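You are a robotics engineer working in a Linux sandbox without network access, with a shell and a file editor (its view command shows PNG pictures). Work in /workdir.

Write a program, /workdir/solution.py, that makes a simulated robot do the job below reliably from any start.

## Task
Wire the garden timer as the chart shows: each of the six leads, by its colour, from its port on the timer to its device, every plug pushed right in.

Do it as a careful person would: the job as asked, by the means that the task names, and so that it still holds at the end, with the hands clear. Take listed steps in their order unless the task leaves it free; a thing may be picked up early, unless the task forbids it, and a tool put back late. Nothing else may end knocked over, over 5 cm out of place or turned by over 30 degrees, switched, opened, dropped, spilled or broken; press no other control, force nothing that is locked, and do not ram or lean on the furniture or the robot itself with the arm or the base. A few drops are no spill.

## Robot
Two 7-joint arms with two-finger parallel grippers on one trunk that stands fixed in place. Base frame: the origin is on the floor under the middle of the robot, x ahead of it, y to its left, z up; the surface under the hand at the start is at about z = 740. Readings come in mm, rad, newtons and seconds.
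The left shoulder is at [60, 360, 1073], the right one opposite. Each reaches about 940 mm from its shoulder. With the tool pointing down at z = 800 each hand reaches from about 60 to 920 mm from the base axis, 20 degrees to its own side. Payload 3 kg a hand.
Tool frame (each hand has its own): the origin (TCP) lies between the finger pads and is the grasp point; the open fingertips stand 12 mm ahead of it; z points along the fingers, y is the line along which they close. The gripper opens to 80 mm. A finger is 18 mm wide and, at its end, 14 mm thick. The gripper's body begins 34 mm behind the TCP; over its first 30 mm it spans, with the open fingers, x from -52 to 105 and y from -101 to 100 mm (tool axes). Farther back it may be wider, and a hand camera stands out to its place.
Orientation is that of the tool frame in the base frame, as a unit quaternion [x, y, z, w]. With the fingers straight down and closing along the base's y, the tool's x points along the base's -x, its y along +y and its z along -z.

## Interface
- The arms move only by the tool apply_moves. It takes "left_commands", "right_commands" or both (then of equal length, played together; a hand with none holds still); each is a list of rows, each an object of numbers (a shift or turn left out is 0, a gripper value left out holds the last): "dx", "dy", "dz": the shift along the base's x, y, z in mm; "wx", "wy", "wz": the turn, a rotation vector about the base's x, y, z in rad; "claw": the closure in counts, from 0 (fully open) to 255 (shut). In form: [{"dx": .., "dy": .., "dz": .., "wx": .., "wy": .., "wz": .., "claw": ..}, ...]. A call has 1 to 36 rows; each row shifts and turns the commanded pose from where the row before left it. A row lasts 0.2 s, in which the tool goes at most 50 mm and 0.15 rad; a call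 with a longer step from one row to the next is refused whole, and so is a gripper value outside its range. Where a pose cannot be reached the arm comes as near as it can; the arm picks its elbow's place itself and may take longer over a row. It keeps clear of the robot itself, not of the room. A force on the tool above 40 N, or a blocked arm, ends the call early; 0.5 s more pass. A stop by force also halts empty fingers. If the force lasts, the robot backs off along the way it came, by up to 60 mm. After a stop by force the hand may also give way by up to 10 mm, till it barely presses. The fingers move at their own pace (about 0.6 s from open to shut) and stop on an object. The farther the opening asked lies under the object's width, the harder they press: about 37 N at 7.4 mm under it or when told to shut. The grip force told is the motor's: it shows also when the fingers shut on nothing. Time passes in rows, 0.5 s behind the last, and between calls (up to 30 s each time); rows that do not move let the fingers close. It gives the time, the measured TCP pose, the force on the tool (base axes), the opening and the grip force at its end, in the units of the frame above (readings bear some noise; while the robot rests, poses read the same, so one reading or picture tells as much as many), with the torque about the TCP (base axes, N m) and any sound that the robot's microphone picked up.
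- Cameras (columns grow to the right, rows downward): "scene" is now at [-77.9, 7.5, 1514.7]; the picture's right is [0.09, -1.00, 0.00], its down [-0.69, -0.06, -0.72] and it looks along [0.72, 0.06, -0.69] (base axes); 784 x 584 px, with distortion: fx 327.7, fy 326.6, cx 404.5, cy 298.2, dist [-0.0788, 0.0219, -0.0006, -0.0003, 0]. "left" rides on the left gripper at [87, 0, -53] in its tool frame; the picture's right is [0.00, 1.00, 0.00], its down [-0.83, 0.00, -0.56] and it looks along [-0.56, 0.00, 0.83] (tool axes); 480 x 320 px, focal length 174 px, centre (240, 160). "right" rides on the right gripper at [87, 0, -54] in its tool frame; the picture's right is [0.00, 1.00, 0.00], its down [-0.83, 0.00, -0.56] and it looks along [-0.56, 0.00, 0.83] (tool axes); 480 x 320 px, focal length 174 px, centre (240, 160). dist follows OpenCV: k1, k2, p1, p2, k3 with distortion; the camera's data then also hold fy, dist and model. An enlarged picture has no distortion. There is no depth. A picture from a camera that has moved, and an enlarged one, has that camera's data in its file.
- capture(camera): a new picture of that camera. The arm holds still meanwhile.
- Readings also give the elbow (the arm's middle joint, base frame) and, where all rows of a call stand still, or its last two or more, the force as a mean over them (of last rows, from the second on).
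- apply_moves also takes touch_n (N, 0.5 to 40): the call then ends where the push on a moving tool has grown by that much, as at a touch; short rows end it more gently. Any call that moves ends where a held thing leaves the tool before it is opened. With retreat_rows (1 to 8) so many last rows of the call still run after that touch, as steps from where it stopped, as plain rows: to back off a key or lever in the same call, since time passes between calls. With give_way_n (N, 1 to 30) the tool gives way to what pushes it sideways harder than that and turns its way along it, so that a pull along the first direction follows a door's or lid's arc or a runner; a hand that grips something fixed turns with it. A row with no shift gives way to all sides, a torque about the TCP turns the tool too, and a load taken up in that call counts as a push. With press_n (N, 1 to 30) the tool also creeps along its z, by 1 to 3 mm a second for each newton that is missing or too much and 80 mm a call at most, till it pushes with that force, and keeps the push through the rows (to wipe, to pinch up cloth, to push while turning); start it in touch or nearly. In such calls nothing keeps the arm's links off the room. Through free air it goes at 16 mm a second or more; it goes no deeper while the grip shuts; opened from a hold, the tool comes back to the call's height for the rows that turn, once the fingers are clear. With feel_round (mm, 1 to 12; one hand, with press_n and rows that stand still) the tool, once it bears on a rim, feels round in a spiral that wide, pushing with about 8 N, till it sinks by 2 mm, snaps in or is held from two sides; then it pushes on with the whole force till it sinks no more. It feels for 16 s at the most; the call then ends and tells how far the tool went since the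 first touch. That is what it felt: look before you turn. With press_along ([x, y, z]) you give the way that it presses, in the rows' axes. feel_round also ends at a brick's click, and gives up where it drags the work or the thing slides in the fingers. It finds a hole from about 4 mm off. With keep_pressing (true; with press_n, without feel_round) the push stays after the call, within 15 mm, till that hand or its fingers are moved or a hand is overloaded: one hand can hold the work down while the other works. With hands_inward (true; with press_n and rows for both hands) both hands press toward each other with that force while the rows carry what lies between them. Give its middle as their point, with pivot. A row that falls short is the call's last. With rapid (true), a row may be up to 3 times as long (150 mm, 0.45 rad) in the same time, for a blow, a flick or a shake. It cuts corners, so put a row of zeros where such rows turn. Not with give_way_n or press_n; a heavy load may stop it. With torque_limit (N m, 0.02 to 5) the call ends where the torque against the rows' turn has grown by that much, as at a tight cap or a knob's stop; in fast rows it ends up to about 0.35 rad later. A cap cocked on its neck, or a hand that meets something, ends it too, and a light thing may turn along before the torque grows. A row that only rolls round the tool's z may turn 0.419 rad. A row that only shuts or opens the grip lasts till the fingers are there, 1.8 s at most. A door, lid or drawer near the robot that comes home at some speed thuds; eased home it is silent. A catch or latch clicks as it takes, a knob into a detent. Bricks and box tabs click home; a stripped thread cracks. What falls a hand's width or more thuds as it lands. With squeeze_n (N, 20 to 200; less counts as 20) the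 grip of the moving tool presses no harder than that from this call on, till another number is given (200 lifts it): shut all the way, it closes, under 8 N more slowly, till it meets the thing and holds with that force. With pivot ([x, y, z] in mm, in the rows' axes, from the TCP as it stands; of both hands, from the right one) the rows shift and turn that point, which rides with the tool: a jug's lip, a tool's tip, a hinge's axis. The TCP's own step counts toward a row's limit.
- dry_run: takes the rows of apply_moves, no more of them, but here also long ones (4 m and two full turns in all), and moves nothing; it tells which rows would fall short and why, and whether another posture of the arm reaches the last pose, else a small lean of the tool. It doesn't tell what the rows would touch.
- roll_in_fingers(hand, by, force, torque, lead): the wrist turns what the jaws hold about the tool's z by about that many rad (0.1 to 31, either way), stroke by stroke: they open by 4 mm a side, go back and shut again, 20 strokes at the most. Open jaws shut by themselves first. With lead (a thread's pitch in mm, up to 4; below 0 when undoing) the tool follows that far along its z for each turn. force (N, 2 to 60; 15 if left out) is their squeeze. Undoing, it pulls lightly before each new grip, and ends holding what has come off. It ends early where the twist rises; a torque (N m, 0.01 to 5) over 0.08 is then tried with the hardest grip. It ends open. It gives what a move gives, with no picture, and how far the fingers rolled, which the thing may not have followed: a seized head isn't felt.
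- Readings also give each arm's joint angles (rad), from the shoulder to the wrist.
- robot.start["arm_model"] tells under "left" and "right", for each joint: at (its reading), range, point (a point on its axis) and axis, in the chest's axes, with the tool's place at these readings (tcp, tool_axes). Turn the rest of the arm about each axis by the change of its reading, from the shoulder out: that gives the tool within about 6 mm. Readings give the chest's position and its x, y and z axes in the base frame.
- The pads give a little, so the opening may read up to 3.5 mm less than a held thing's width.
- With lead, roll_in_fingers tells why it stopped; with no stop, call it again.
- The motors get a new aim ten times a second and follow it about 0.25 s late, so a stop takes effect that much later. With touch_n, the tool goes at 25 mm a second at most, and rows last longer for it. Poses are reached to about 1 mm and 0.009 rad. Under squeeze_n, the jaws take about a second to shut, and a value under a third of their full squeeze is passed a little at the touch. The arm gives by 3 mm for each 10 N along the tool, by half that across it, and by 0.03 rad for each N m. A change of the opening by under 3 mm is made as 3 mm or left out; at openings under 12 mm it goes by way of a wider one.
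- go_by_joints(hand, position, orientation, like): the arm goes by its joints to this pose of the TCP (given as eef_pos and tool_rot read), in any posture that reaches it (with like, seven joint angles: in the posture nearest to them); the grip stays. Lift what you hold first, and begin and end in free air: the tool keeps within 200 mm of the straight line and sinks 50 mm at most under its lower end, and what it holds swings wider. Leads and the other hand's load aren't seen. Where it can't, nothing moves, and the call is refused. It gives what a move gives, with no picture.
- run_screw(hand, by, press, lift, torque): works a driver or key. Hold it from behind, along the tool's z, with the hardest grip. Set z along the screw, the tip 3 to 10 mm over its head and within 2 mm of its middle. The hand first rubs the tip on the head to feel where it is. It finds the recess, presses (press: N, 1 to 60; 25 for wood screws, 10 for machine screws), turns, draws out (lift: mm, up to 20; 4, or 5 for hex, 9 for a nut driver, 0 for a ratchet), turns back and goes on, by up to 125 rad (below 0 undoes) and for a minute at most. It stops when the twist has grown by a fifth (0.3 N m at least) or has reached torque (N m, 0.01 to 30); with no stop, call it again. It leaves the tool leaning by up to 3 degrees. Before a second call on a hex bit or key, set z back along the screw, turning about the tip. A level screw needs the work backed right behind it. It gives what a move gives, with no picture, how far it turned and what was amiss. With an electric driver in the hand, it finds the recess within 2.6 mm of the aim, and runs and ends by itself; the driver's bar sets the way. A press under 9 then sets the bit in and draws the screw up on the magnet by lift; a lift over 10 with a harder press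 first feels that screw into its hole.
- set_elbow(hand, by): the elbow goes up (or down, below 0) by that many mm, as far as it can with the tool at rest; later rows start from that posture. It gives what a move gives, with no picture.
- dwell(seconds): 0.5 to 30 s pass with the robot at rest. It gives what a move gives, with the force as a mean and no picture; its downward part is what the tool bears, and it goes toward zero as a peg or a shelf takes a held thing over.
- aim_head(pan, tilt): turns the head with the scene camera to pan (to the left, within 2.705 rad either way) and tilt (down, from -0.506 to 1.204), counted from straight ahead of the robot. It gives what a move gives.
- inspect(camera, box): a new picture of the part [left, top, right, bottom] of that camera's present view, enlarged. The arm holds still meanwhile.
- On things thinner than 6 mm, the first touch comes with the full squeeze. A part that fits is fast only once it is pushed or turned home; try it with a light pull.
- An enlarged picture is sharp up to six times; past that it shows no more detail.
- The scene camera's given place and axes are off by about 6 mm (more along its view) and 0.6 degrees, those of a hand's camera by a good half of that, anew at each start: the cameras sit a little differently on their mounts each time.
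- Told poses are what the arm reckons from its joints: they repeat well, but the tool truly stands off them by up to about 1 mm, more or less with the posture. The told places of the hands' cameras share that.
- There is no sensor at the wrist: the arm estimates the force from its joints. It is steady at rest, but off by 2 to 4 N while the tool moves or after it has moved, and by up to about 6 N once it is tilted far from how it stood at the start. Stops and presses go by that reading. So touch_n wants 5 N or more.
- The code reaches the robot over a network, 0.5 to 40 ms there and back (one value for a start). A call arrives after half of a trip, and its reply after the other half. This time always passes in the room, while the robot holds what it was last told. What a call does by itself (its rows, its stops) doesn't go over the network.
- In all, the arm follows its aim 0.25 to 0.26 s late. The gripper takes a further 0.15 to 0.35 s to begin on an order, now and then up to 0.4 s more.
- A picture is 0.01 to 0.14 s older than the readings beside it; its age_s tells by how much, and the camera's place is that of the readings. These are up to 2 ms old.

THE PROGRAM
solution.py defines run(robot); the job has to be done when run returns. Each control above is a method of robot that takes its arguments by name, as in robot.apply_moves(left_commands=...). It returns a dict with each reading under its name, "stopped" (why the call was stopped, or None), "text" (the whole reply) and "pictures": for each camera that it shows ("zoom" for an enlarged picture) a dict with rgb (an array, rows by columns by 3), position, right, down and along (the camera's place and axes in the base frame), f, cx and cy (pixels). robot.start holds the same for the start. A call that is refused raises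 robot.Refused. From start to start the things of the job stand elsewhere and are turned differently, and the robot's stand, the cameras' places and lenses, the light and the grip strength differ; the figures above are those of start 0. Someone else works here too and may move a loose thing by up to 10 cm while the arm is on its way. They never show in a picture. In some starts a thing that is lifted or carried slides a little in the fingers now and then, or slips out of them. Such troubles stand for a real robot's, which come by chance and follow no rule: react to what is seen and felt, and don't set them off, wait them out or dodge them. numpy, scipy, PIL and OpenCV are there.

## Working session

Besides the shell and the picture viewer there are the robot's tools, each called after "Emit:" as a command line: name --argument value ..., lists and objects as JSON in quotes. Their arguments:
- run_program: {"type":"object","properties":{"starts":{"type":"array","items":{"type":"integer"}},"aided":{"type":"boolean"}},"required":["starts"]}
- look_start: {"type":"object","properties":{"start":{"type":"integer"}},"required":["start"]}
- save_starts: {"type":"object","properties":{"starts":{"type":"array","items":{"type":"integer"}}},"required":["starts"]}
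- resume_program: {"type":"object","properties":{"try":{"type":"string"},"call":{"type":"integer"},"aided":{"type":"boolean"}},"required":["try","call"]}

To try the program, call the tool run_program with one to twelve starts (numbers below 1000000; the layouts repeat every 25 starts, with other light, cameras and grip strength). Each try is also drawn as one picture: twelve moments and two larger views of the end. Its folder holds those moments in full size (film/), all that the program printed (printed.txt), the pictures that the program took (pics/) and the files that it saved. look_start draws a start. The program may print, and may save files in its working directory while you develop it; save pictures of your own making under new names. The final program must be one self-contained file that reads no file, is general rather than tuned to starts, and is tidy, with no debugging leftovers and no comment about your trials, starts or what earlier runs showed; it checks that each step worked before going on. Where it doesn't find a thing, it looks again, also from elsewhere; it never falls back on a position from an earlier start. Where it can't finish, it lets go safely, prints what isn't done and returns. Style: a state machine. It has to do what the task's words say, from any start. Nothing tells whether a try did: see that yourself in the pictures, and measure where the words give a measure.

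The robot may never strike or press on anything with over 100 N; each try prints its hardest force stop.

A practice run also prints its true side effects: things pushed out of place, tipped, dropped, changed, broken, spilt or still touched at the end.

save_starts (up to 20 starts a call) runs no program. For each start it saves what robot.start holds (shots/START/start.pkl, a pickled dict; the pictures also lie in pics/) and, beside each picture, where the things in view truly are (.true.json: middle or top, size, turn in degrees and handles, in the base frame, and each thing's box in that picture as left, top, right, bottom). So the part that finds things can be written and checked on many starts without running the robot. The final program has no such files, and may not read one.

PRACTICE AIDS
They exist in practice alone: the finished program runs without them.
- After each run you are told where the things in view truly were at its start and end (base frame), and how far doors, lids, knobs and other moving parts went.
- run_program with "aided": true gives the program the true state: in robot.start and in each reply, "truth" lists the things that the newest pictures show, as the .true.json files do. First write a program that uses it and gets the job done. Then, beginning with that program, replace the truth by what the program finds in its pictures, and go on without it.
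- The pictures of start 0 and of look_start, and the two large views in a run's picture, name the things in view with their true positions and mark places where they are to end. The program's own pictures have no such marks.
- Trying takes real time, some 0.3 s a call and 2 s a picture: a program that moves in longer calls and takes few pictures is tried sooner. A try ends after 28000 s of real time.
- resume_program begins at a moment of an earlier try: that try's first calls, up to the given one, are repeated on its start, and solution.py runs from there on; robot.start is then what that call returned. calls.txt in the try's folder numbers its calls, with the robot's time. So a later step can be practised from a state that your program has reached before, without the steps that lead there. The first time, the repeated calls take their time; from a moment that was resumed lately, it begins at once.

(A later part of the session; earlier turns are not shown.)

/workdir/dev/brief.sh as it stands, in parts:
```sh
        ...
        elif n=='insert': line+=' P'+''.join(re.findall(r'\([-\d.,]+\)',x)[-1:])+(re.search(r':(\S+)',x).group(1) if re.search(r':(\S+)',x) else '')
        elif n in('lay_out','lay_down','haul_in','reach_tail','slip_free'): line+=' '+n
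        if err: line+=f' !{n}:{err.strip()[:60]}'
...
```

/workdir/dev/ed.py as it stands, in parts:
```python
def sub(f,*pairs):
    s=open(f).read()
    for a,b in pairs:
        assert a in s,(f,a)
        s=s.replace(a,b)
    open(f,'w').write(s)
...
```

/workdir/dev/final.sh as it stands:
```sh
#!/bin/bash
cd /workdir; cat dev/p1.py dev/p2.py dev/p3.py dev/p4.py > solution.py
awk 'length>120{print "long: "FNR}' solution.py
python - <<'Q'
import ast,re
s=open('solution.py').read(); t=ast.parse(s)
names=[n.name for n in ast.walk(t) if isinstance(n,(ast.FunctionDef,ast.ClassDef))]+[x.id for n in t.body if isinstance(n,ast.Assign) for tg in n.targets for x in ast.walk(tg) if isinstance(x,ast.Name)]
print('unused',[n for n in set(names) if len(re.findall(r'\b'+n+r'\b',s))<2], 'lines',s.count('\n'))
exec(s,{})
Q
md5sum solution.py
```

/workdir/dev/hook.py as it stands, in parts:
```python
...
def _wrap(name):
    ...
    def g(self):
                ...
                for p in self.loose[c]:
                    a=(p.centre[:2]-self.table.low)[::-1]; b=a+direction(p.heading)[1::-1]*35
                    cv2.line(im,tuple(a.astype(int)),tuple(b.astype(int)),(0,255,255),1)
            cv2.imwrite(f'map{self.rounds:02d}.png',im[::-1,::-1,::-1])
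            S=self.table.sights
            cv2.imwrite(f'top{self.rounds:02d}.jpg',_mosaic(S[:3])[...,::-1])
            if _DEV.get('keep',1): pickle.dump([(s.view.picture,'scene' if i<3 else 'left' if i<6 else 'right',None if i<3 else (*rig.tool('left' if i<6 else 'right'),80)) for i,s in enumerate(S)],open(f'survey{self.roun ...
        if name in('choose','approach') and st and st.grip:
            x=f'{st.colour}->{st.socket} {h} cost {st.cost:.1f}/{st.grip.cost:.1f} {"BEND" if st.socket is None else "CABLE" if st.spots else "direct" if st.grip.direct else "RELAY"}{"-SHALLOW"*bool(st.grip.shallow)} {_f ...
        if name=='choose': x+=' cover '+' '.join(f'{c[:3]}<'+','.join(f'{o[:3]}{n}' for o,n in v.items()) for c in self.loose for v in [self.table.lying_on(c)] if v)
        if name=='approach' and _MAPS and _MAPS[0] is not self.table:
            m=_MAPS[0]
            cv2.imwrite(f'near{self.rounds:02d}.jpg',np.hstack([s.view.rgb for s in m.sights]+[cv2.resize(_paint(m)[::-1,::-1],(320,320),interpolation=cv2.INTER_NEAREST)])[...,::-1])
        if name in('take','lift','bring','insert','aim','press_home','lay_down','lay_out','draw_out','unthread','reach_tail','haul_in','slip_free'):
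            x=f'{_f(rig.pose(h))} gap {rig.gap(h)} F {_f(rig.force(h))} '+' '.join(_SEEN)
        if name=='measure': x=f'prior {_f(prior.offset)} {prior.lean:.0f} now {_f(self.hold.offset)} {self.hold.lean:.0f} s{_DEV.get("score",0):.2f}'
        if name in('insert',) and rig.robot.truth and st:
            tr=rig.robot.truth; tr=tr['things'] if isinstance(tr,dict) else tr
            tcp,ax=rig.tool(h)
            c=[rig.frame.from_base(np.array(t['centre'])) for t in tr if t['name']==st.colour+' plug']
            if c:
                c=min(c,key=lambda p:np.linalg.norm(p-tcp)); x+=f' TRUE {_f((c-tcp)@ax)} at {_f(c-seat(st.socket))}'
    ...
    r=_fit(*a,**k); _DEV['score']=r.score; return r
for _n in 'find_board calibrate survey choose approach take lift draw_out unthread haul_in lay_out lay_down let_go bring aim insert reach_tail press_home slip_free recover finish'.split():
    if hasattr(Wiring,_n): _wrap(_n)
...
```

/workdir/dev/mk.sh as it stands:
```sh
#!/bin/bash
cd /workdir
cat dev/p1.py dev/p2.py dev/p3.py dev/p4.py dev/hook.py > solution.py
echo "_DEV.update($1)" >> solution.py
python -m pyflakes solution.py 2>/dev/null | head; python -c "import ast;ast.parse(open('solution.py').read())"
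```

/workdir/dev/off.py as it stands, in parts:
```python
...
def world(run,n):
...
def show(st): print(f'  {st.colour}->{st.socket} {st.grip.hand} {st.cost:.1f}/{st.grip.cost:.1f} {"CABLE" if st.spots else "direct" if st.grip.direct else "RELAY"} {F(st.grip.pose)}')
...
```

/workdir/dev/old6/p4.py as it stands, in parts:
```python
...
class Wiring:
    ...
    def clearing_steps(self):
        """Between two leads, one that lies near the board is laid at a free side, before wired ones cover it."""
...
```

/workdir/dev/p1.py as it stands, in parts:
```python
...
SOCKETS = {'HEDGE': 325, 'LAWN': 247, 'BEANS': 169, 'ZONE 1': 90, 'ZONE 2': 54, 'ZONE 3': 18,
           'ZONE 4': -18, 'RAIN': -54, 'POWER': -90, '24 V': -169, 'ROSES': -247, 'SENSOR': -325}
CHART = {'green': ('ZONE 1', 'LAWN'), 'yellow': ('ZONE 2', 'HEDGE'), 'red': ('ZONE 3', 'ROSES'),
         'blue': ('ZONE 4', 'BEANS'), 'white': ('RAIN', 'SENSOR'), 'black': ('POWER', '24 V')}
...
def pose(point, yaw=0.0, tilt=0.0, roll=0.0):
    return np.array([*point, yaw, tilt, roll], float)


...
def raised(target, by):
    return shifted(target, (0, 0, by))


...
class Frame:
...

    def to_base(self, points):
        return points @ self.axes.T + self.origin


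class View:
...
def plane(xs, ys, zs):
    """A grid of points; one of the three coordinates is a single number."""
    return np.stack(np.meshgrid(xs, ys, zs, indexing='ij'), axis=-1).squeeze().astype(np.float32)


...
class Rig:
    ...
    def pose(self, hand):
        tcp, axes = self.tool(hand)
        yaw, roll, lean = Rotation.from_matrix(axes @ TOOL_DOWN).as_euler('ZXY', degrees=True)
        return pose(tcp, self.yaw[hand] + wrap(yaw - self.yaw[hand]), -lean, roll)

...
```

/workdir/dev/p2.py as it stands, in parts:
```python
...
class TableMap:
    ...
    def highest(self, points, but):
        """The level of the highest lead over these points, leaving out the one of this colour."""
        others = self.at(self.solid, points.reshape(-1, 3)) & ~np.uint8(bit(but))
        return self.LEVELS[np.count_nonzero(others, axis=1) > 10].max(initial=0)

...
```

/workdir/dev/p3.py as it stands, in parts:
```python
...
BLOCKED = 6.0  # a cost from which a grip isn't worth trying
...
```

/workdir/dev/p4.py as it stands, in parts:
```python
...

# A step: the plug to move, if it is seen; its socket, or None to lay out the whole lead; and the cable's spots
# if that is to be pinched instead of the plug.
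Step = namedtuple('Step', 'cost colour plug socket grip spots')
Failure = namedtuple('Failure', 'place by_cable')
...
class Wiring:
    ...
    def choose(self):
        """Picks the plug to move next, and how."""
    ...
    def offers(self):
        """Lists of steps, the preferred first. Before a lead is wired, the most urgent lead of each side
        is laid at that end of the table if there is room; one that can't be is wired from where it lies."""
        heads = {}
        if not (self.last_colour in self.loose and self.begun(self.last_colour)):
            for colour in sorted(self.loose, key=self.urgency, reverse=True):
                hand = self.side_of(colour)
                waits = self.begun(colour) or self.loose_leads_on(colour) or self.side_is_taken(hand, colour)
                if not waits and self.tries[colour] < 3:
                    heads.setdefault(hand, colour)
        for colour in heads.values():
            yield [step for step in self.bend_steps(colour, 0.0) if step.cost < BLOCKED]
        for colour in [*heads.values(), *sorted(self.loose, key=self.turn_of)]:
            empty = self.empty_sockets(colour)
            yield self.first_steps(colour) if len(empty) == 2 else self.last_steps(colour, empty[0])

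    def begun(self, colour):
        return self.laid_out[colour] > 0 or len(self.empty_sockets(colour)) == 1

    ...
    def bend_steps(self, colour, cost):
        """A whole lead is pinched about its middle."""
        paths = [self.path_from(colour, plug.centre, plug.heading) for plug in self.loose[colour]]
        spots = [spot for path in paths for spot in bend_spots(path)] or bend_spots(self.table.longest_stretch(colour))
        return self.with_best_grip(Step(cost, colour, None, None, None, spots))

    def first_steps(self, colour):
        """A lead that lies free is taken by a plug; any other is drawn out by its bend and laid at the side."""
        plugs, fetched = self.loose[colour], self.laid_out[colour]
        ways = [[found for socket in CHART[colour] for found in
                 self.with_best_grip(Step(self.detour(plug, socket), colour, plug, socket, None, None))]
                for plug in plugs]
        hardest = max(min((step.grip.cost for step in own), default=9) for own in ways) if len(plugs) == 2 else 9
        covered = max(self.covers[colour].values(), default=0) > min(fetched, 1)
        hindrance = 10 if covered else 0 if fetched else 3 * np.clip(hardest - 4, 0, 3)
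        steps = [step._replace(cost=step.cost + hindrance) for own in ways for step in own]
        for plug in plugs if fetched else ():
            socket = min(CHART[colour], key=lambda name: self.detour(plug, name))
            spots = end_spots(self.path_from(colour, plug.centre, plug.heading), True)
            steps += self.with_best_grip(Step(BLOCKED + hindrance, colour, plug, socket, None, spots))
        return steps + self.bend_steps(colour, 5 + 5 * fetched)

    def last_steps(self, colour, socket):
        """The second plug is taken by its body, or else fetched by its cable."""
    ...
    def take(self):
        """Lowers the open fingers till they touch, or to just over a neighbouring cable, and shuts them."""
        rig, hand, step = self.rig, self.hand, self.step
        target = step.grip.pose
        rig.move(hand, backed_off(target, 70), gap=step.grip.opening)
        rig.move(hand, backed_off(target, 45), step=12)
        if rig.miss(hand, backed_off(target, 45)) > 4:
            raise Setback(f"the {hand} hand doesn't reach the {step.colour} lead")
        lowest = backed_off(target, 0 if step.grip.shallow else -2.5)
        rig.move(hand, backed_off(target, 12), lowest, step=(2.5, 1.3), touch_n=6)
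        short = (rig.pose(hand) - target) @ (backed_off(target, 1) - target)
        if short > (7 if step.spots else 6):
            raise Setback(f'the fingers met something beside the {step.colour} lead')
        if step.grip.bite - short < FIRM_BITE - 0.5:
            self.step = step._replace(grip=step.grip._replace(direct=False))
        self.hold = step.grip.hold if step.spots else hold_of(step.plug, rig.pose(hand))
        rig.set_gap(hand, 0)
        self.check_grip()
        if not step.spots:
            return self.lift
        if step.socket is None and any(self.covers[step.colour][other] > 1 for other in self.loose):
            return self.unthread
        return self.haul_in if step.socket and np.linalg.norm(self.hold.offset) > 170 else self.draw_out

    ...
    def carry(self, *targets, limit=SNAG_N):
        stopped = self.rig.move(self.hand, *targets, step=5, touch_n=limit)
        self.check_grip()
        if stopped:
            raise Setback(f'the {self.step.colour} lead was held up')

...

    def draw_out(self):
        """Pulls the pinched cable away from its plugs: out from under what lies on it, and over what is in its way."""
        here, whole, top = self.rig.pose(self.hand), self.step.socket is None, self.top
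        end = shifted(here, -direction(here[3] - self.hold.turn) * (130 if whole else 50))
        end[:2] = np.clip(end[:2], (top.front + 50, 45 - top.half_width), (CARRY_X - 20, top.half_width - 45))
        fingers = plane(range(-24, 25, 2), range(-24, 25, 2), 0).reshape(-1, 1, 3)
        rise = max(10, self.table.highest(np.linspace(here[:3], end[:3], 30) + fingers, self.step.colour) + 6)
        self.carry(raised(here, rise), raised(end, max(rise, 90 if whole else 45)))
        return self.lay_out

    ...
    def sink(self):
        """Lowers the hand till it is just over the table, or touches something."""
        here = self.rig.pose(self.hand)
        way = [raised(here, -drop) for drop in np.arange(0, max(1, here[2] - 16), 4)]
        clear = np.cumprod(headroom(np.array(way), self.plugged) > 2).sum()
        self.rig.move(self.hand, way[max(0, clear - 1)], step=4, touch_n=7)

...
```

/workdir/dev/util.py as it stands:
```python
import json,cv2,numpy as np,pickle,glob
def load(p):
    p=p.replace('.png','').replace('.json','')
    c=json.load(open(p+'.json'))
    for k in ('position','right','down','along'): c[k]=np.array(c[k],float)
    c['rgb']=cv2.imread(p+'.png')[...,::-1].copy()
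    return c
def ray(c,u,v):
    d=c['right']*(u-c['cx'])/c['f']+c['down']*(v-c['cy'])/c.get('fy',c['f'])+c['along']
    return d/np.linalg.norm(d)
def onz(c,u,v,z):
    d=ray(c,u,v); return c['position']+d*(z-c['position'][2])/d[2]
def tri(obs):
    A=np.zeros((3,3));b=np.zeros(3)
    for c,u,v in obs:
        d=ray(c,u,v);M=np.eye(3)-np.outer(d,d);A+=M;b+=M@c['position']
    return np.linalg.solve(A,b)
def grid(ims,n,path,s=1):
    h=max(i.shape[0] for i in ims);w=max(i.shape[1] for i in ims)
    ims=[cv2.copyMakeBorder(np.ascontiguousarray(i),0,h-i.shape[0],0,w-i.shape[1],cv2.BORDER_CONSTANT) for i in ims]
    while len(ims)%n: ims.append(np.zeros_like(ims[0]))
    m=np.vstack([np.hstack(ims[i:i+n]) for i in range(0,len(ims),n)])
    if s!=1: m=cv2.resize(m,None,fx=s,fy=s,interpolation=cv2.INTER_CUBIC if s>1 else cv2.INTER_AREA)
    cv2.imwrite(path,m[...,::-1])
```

View /workdir/dev/v/a.png

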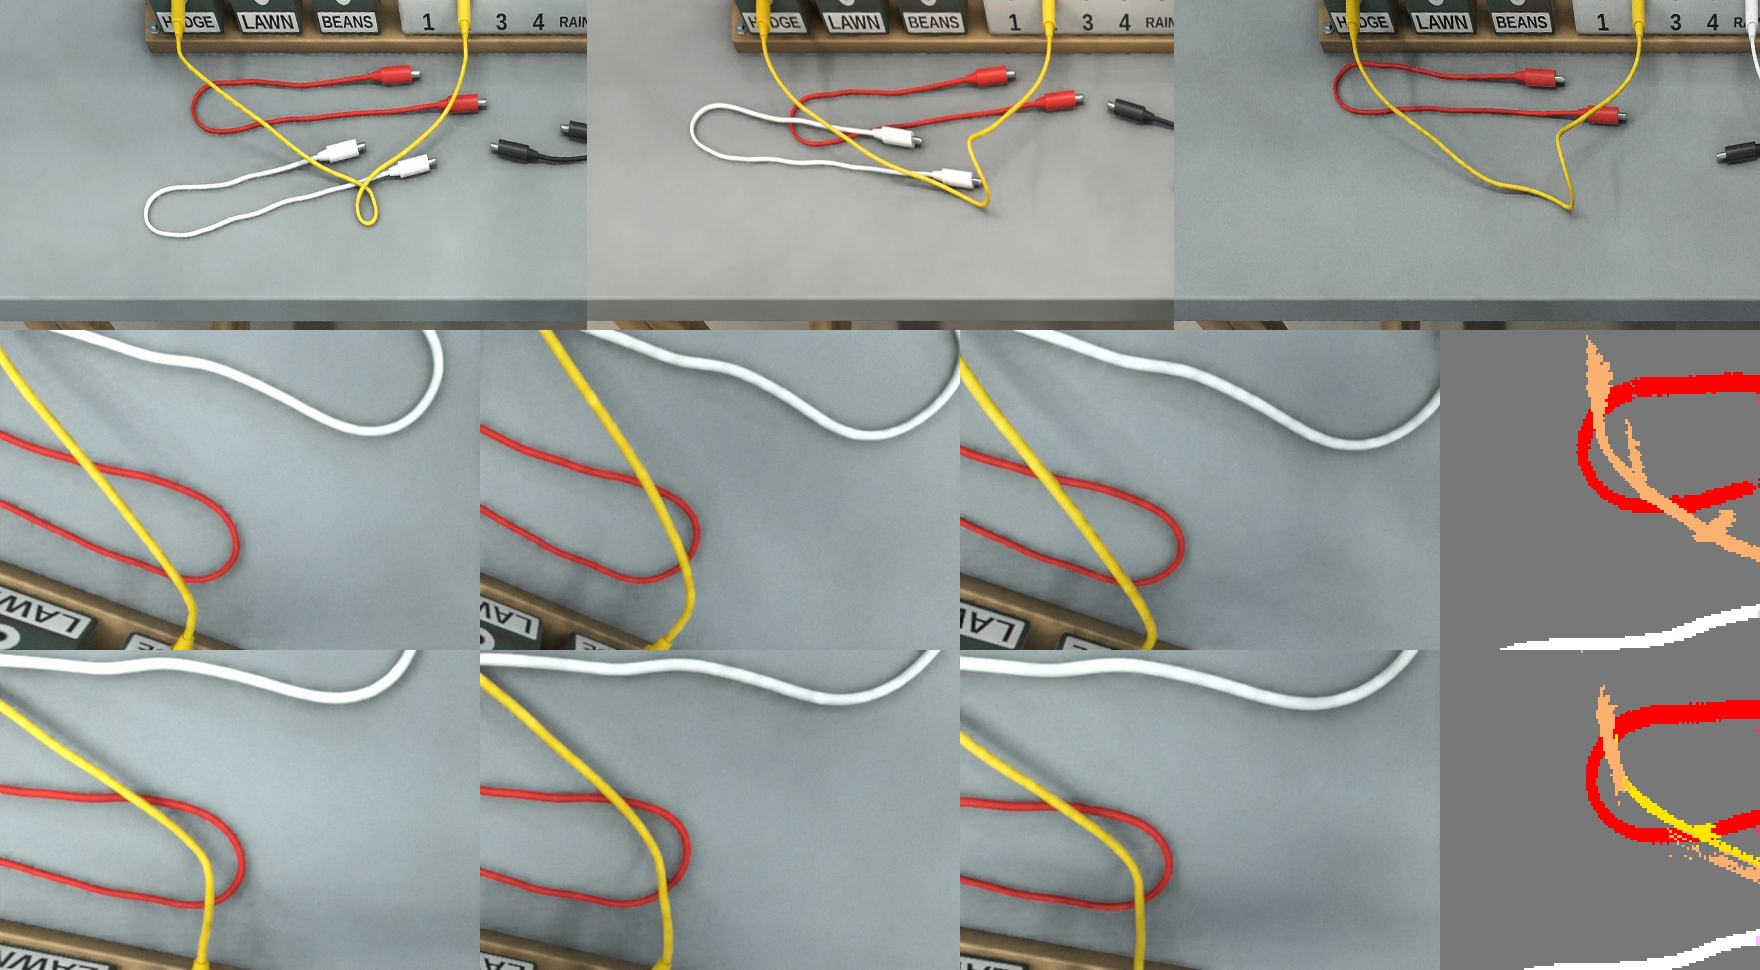

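```bash
cd /workdir/dev && python - <<'E'
from ed import *
sub('p1.py',('''
    def to_base(self, points):
        return points @ self.axes.T + self.origin
''',''))
sub('p4.py',
('''# A step: the plug to move, if it is seen; its socket, or None to lay out the whole lead; and the cable's spots
# if that is to be pinched instead of the plug.
Step = namedtuple('Step', 'cost colour plug socket grip spots')''',
'''# A step: the plug to move, if it is seen; its socket, or None to move the whole lead; the cable's spots
# if that is to be pinched instead of the plug; and, if the lead is only drawn aside, the y to take its bend to.
Step = namedtuple('Step', 'cost colour plug socket grip spots aside', defaults=(None,))'''),
('''            yield self.first_steps(colour) if len(empty) == 2 else self.last_steps(colour, empty[0])
''','''            if len(empty) == 2:
                yield self.clearing_steps(colour) or self.first_steps(colour)
            else:
                yield self.last_steps(colour, empty[0])
'''),
('''    def first_steps(self, colour):''','''    def clearing_steps(self, colour):
        """Another lead's bend that this one would fence in is first drawn aside, past its device."""
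        y = SOCKETS[CHART[colour][1]]
        others = [other for other in self.loose if other != colour and not (self.begun(other) or self.tries[other])]
        steps = [step for other in others for step in self.bend_steps(other, 0.0) if step.grip.cost < BLOCKED]
        return [step._replace(aside=y + 55 * np.sign(y)) for step in steps
                if step.grip.pose[0] > -130 and 0 < step.grip.pose[1] * np.sign(y) < abs(y) + 25]

    def first_steps(self, colour):'''),
('''        if step.socket is None and any(self.covers''','''        if step.aside:
            return self.draw_aside
        if step.socket is None and any(self.covers'''),
('''    def draw_out(self):''','''    def rise_toward(self, end):
        """How far the fingers have to rise to pass over the leads on their way."""
        way = np.linspace(self.rig.pose(self.hand)[:3], end[:3], 30)
        fingers = plane(range(-24, 25, 2), range(-24, 25, 2), 0).reshape(-1, 1, 3)
        return max(10, self.table.highest(way + fingers, self.step.colour) + 6)

    def draw_aside(self):
        """Draws the pinched bend along the board, and sets it down."""
        here = self.rig.pose(self.hand)
        end = pose((min(here[0], -70), self.step.aside, here[2]), *here[3:])
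        rise = self.rise_toward(end)
        self.carry(raised(here, rise), raised(end, rise))
        self.sink()
        return self.let_go

    def draw_out(self):'''),
('''        fingers = plane(range(-24, 25, 2), range(-24, 25, 2), 0).reshape(-1, 1, 3)
        rise = max(10, self.table.highest(np.linspace(here[:3], end[:3], 30) + fingers, self.step.colour) + 6)
''','''        rise = self.rise_toward(end)
'''))
sub('hook.py',("'draw_out','unthread',","'draw_out','draw_aside','unthread',"),("draw_out unthread","draw_out draw_aside unthread"),('''{"BEND" if st.socket''','''{"ASIDE" if st.aside else "BEND" if st.socket'''))
sub('brief.sh',("'lay_out','lay_down',","'lay_out','draw_aside','unthread','lay_down',"))
E
./final.sh; cat > t24.py <<'E'
from off import *
for s in (37,38,39,40,41,42,44,45,46,47,48):
    w=world(f'049_start{s}',3); t=time.time(); w.choose(); print(s,w.step.aside,round(time.time()-t,1),end=''); show(w.step)
E
python t24.py; ./mk.sh "stop=60"
```

```text
unused [] lines 1734
1d9f621e728ec2d8efd15abd37de9767  solution.py
37 None 1.2  yellow->HEDGE left 3.4/1.1 direct [-36.1, 502.7, 14.0, -6.3, 16.0, 0.0]
38 None 1.3  yellow->HEDGE left 5.1/3.8 direct [-122.0, 486.6, 14.0, -10.0, 16.0, 0.0]
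39 None 1.3  yellow->HEDGE left 2.0/0.8 direct [-135.4, 455.6, 14.0, -76.0, 16.0, 0.0]
40 380 1.0  red->None left 9.2/4.2 CABLE [-57.8, 314.1, 12.0, -28.2, 0.0, 0.0]
41 None 1.2  yellow->HEDGE left 2.1/0.9 direct [-92.7, 456.5, 14.0, -56.8, 16.0, 0.0]
42 -380 1.3  black->None right 8.0/3.0 CABLE [-26.4, -284.7, 14.0, -1.6, 16.0, 0.0]
44 380 1.1  red->None left 6.8/1.8 CABLE [-75.3, 337.7, 12.0, 10.9, 0.0, 0.0]
45 None 0.4  blue->BEANS left 0.8/0.8 direct [-199.6, -2.3, 14.0, 29.5, 16.0, 0.0]
46 380 1.2  white->None left 8.4/3.4 CABLE [-41.9, 314.8, 14.0, -19.0, 16.0, 0.0]
47 -380 1.2  black->None right 7.4/2.4 CABLE [-53.9, -314.8, 13.1, -7.7, 8.0, 0.0]
48 380 1.3  red->None left 6.8/1.8 CABLE [-68.1, 328.9, 12.0, 15.6, 0.0, 0.0]
```

```bash
cd /workdir/dev && ./mk.sh "stop=7"
```

```text
(no output)
```

Emit:
run_program --starts '[40,42,46,48]' --aided true

```text
start 40: the program ran to its end; ended at 509 s after 257 calls; force stops 0; side effects: none; picture: runs/050_start40/film.png
truly, at the start (base frame, mm): green lead middle [645.0, -209.0, 742.0]; green plug middle [635.0, -42.0, 746.0], turned 168.0 degrees; green plug middle [667.0, -107.0, 746.0], turned 175.0 degrees; yellow lead middle [556.0, 241.0, 742.0]; yellow plug middle [554.0, 73.0, 746.0], turned 178.0 degrees; yellow plug middle [582.0, 140.0, 746.0], turned -179.0 degrees; red lead middle [713.0, 265.0, 742.0]; red plug middle [720.0, 98.0, 746.0], turned 161.0 degrees; red plug middle [744.0, 166.0, 746.0], turned 14.0 degrees; blue lead middle [570.0, -201.0, 742.0]; blue plug middle [568.0, -34.0, 746.0], turned 5.0 degrees; blue plug middle [596.0, -101.0, 746.0], turned 147.0 degrees; white lead middle [679.0, 364.0, 743.0]; white plug middle [641.0, 200.0, 746.0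], turned 169.0 degrees; white plug middle [683.0, 261.0, 746.0], turned -176.0 degrees; black lead middle [705.0, -141.0, 742.0]
truly, at the end (base frame, mm): green lead middle [645.0, -209.0, 742.0]; green plug middle [635.0, -42.0, 746.0], turned 168.0 degrees; green plug middle [667.0, -107.0, 746.0], turned 175.0 degrees; yellow lead middle [661.0, 225.0, 772.0]; yellow plug middle [762.0, 375.0, 787.0], turned 91.0 degrees; yellow plug middle [762.0, 103.0, 787.0], turned -88.0 degrees; red lead middle [708.0, 333.0, 742.0]; red plug middle [711.0, 163.0, 746.0], turned 178.0 degrees; red plug middle [748.0, 239.0, 746.0], turned 9.0 degrees; blue lead middle [547.0, -445.0, 752.0]; blue plug middle [689.0, -414.0, 746.0], turned 61.0 degrees; blue plug middle [653.0, -488.0, 746.0], turned -75.0 degrees; white lead middle [560.0, 533.0, 752.0]; white plug middle [699.0, 514.0, 746.0], turned 124.0 degrees; white plug middle [667.0, 581.0, 746.0], turned 91.0 degrees; black lead middle [705.0, -141.0, 742.0]
Not done: green to LAWN, blue to BEANS, green to ZONE 1, red to ZONE 3, blue to ZONE 4, white to RAIN, black to POWER, black to 24 V, red to ROSES, white to SENSOR
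rounds 7 troubles 0 t 507.9

start 42: the program ran to its end; ended at 520 s after 268 calls; force stops 0; side effects: none; picture: runs/050_start42/film.png
truly, at the start (base frame, mm): green lead middle [615.0, -211.0, 742.0]; green plug middle [615.0, -43.0, 746.0], turned 6.0 degrees; green plug middle [642.0, -111.0, 746.0], turned 171.0 degrees; yellow lead middle [564.0, 214.0, 742.0]; yellow plug middle [560.0, 46.0, 746.0], turned 176.0 degrees; yellow plug middle [589.0, 113.0, 746.0], turned 179.0 degrees; red lead middle [702.0, 228.0, 742.0]; red plug middle [702.0, 60.0, 746.0], turned -179.0 degrees; red plug middle [729.0, 128.0, 746.0], turned 9.0 degrees; blue lead middle [571.0, -300.0, 743.0]; blue plug middle [561.0, -131.0, 746.0], turned 5.0 degrees; blue plug middle [595.0, -200.0, 746.0], turned -170.0 degrees; white lead middle [592.0, 142.0, 743.0]; white plug middle [583.0, -23.0, 746.0], turned 176.0 degrees; white plug middle [617.0, 41.0, 746.0], turned 178.0 degrees; black lead middle [733.0, -181.0, 742.0]
truly, at the end (base frame, mm): green lead middle [615.0, -211.0, 742.0]; green plug middle [615.0, -43.0, 746.0], turned 155.0 degrees; green plug middle [642.0, -111.0, 746.0], turned 171.0 degrees; yellow lead middle [564.0, 214.0, 742.0]; yellow plug middle [558.0, 45.0, 746.0], turned -177.0 degrees; yellow plug middle [589.0, 113.0, 746.0], turned 178.0 degrees; red lead middle [702.0, 228.0, 742.0]; red plug middle [702.0, 60.0, 746.0], turned -179.0 degrees; red plug middle [729.0, 128.0, 746.0], turned 9.0 degrees; blue lead middle [545.0, -495.0, 752.0]; blue plug middle [691.0, -468.0, 746.0], turned 63.0 degrees; blue plug middle [648.0, -539.0, 746.0], turned -74.0 degrees; white lead middle [663.0,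 -198.0, 774.0]; white plug middle [761.0, -54.0, 787.0], turned -91.0 degrees; white plug middle [762.0, -325.0, 788.0], turned -87.0 degrees; black lead middle [705.0, -278.0, 742.0]
Not done: yellow to HEDGE, green to LAWN, blue to BEANS, green to ZONE 1, yellow to ZONE 2, red to ZONE 3, blue to ZONE 4, black to POWER, black to 24 V, red to ROSES
rounds 7 troubles 0 t 519.2

start 46: the program ran to its end; ended at 532 s after 260 calls; force stops 0; side effects: none; picture: runs/050_start46/film.png
truly, at the start (base frame, mm): green lead middle [616.0, -325.0, 745.0]; green plug middle [650.0, -160.0, 746.0], turned -16.0 degrees; green plug middle [650.0, -232.0, 746.0], turned 1.0 degrees; yellow lead middle [544.0, 85.0, 742.0]; yellow plug middle [558.0, -83.0, 746.0], turned -171.0 degrees; yellow plug middle [579.0, -13.0, 746.0], turned -171.0 degrees; red lead middle [673.0, 157.0, 743.0]; red plug middle [728.0, 0.0, 746.0], turned -157.0 degrees; red plug middle [736.0, 73.0, 746.0], turned 16.0 degrees; blue lead middle [583.0, -351.0, 745.0]; blue plug middle [550.0, -194.0, 746.0], turned -7.0 degrees; blue plug middle [593.0, -241.0, 746.0], turned 1.0 degrees; white lead middle [701.0, 114.0, 743.0]; white plug middle [636.0, -42.0, 746.0], turned -15.0 degrees; white plug middle [686.0, 14.0, 746.0], turned -28.0 degrees; black lead middle [651.0, -334.0, 744.0]
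truly, at the end (base frame, mm): green lead middle [628.0, -326.0, 752.0]; green plug middle [641.0, -161.0, 746.0], turned -8.0 degrees; green plug middle [645.0, -226.0, 746.0], turned -13.0 degrees; yellow lead middle [649.0, 77.0, 769.0]; yellow plug middle [762.0, 225.0, 787.0], turned -89.0 degrees; yellow plug middle [762.0, -46.0, 787.0], turned 95.0 degrees; red lead middle [548.0, 387.0, 752.0]; red plug middle [689.0, 365.0, 746.0], turned 122.0 degrees; red plug middle [654.0, 431.0, 746.0], turned 89.0 degrees; blue lead middle [544.0, -586.0, 754.0]; blue plug middle [689.0, -569.0, 746.0], turned 68.0 degrees; blue plug middle [644.0, -631.0, 746.0], turned 92.0 degrees; white lead middle [655.0, 208.0, 742.0]; white plug middle [647.0, 44.0, 746.0], turned 13.0 degrees; white plug middle [660.0, 104.0, 746.0], turned 168.0 degrees; black lead middle [639.0, -329.0, 753.0]
Not done: green to LAWN, blue to BEANS, green to ZONE 1, red to ZONE 3, blue to ZONE 4, white to RAIN, black to POWER, black to 24 V, red to ROSES, white to SENSOR
rounds 7 troubles 0 t 530.7

start 48: the program ran to its end; ended at 508 s after 259 calls; force stops 0; side effects: none; picture: runs/050_start48/film.png
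truly, at the start (base frame, mm): green lead middle [617.0, -298.0, 742.0]; green plug middle [671.0, -139.0, 746.0], turned -23.0 degrees; green plug middle [676.0, -213.0, 746.0], turned 153.0 degrees; yellow lead middle [553.0, 253.0, 742.0]; yellow plug middle [561.0, 85.0, 746.0], turned -179.0 degrees; yellow plug middle [585.0, 154.0, 746.0], turned -176.0 degrees; red lead middle [720.0, 225.0, 742.0]; red plug middle [717.0, 58.0, 746.0], turned -180.0 degrees; red plug middle [746.0, 125.0, 746.0], turned 8.0 degrees; blue lead middle [513.0, -196.0, 719.0]; blue plug middle [565.0, -42.0, 746.0], turned -28.0 degrees; blue plug middle [562.0, -116.0, 746.0], turned -28.0 degrees; white lead middle [626.0, 273.0, 742.0]; white plug middle [653.0, 107.0, 746.0], turned -168.0 degrees; white plug middle [669.0, 179.0, 746.0], turned -169.0 degrees; black lead middle [696.0, -158.0, 742.0]
truly, at the end (base frame, mm): green lead middle [620.0, -300.0, 742.0]; green plug middle [671.0, -139.0, 746.0], turned -23.0 degrees; green plug middle [676.0, -213.0, 746.0], turned 153.0 degrees; yellow lead middle [662.0, 177.0, 770.0]; yellow plug middle [762.0, 325.0, 787.0], turned 91.0 degrees; yellow plug middle [762.0, 53.0, 787.0], turned -87.0 degrees; red lead middle [560.0, 484.0, 752.0]; red plug middle [694.0, 468.0, 746.0], turned 124.0 degrees; red plug middle [669.0, 529.0, 746.0], turned 94.0 degrees; blue lead middle [530.0, -538.0, 734.0]; blue plug middle [653.0, -444.0, 746.0], turned 150.0 degrees; blue plug middle [606.0, -535.0, 746.0], turned -119.0 degrees; white lead middle [626.0, 273.0, 742.0]; white plug middle [653.0, 107.0, 746.0], turned -179.0 degrees; white plug middle [669.0, 179.0, 746.0], turned -169.0 degrees; black lead middle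 [696.0, -158.0, 742.0]
Not done: green to LAWN, blue to BEANS, green to ZONE 1, red to ZONE 3, blue to ZONE 4, white to RAIN, black to POWER, black to 24 V, red to ROSES, white to SENSOR
rounds 7 troubles 0 t 507.5
```

```bash
cd /workdir/dev; ./brief.sh 050_start40 050_start42 050_start46 050_start48 | cut -c1-200; python - <<'E'
from util import *
R='/workdir/runs/'
ims=[cv2.imread(R+f'050_start{s}/top{n:02d}.jpg')[...,::-1][:,(560 if s==42 else 0):][:,:560] for s in(40,42,46,48) for n in(3,4,6)]
grid(ims,3,'v/a.png',0.85)
E
```

```text
== 050_start40

#36 R1 in 0  yellow->None left 1.9/1.9 BEND [-233,298,12,10,0,0] ~1.9B lay_out
#66 R2 in 0  blue->None right 1.7/1.7 BEND [-211,-355,12,170,0,0] ~1.8B lay_out
#95 R3 in 0  red->None left 9.5/4.5 ASIDE [-57,314,12,-28,0,0] ~3.9A draw_aside
#120 R4 in 0  yellow->HEDGE left 2.0/0.8 direct [-82,450,14,33,16,0] ~0.8d P(-1.2,23)0.99/-0.3 H(4.5,34)
#164 R5 in 1 yel325:-1.9 yellow->ZONE 2 left 5.9/5.9 direct-SHALLOW [-95,529,16,-1,0,0] ~0.8d P(-2.2,23)0.97/-1.7 H(4.9,32)
#214 R6 in 2 yel54:-2.7 white->None left 2.1/2.1 BEND [-129,409,12,-121,0,0] ~1.9B lay_out
#244 R7 in 2 
== 050_start42

#36 R1 in 0  white->None left 1.9/1.9 BEND [-173,242,12,-7,0,0] ~1.9B lay_out
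#66 R2 in 0  blue->None right 1.7/1.7 BEND [-206,-403,12,178,0,0] ~2.0B lay_out
#95 R3 in 0  black->None right 8.0/3.0 ASIDE [-27,-285,14,-1,16,0] ~2.8A draw_aside
#120 R4 in 0  white->RAIN left 7.8/5.9 RELAY-SHALLOW [-87,477,16,-14,0,0] ~0.8d P(-2.2,24)0.89/-1.2 H(0.5,32)
#172 R5 in 1 whi-54:-3.8 white->SENSOR left 3.2/3.2 RELAY [-154,331,14,87,16,0] ~3.2R lay_down
#203 R6 in 1  white->SENSOR right 0.9/0.9 direct [-139,179,13,4,13,0] ~0.9d P(-0.6,22)0.62/-0.6 H(-0.8,33)
#255 R7 in 2 whi-325:-2.3
== 050_start46

#36 R1 in 0  blue->None right 2.7/2.7 BEND [-159,-348,12,16,0,0] ~2.0B unthread lay_out
#67 R2 in 0  yellow->None left 2.1/2.1 BEND [-251,294,12,-8,0,0] ~2.6B lay_out
#96 R3 in 0  white->None left 8.7/3.7 ASIDE [-43,314,14,-19,16,0] ~3.1A draw_aside
#121 R4 in 0  yellow->HEDGE left 3.4/1.1 direct [-87,497,14,-35,16,0] ~0.8d P(-1.3,23)0.97/-0.4 H(3.1,32)
#166 R5 in 1 yel325:-2.1 yellow->ZONE 2 left 0.8/0.8 direct [-142,508,14,52,16,0] ~0.7d P(-1.3,22)0.99/-0.3 H(3.9,31)
#215 R6 in 2 yel54:-2.4 red->None left 1.7/1.7 BEND [-150,352,12,-140,0,0] ~1.9B unthread lay_out
#247 R7 in 2 
== 050_start48

#36 R1 in 0  blue->None right 3.9/3.9 BEND [-251,-197,12,68,0,0] ~3.9B lay_out
#67 R2 in 0  yellow->None left 2.1/2.1 BEND [-233,361,12,1,0,0] ~1.8B lay_out
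#96 R3 in 0  red->None left 6.9/1.9 ASIDE [-66,330,12,9,0,0] ~1.8A draw_aside
#121 R4 in 0  yellow->HEDGE left 2.0/0.8 direct [-91,463,14,29,16,0] ~0.8d P(-0.8,25)0.98/-0.3 H(4.6,33)
#167 R5 in 1 yel325:-1.8 yellow->ZONE 2 left 2.2/2.2 direct-SHALLOW [-126,532,16,10,0,0] ~0.7d P(-1.3,22)0.98/-0.6 H(4.1,31)
#216 R6 in 2 yel54:-1.6 red->None left 2.2/2.2 BEND [-72,381,13,7,8,0] ~2.2B lay_out
#246 R7 in 2 
```

View /workdir/dev/v/a.png

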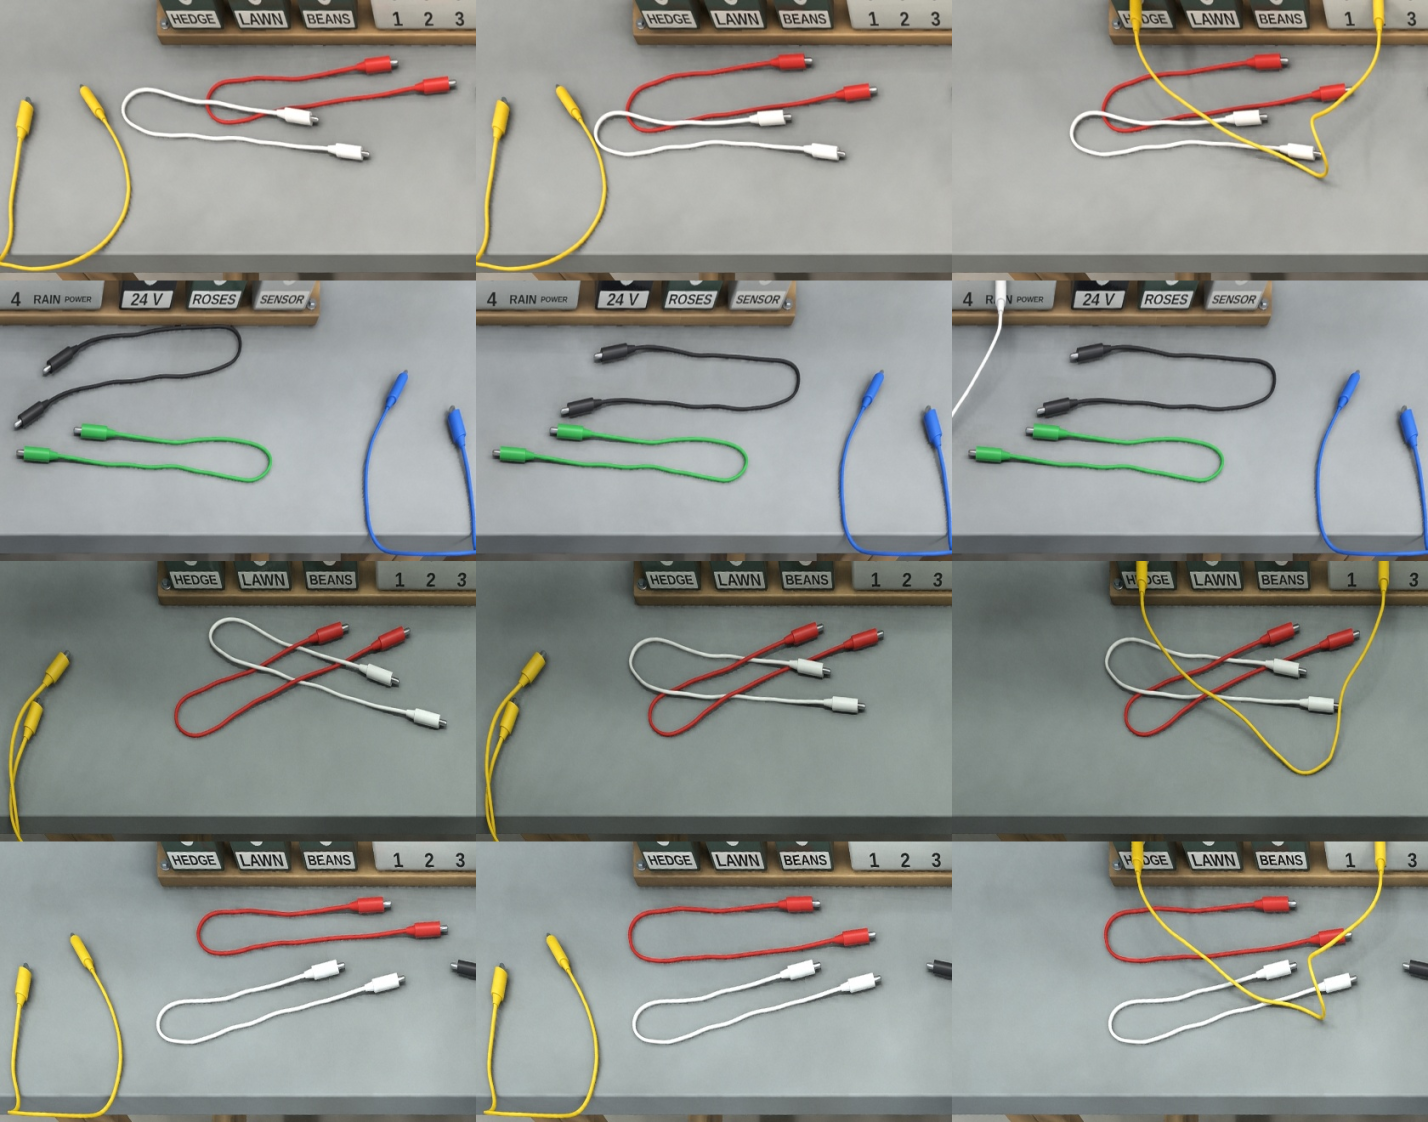

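```bash
cd /workdir/dev && mkdir -p old10 && cp p?.py hook.py old10/ && ./mk.sh "stop=60"
```

```text
(no output)
```

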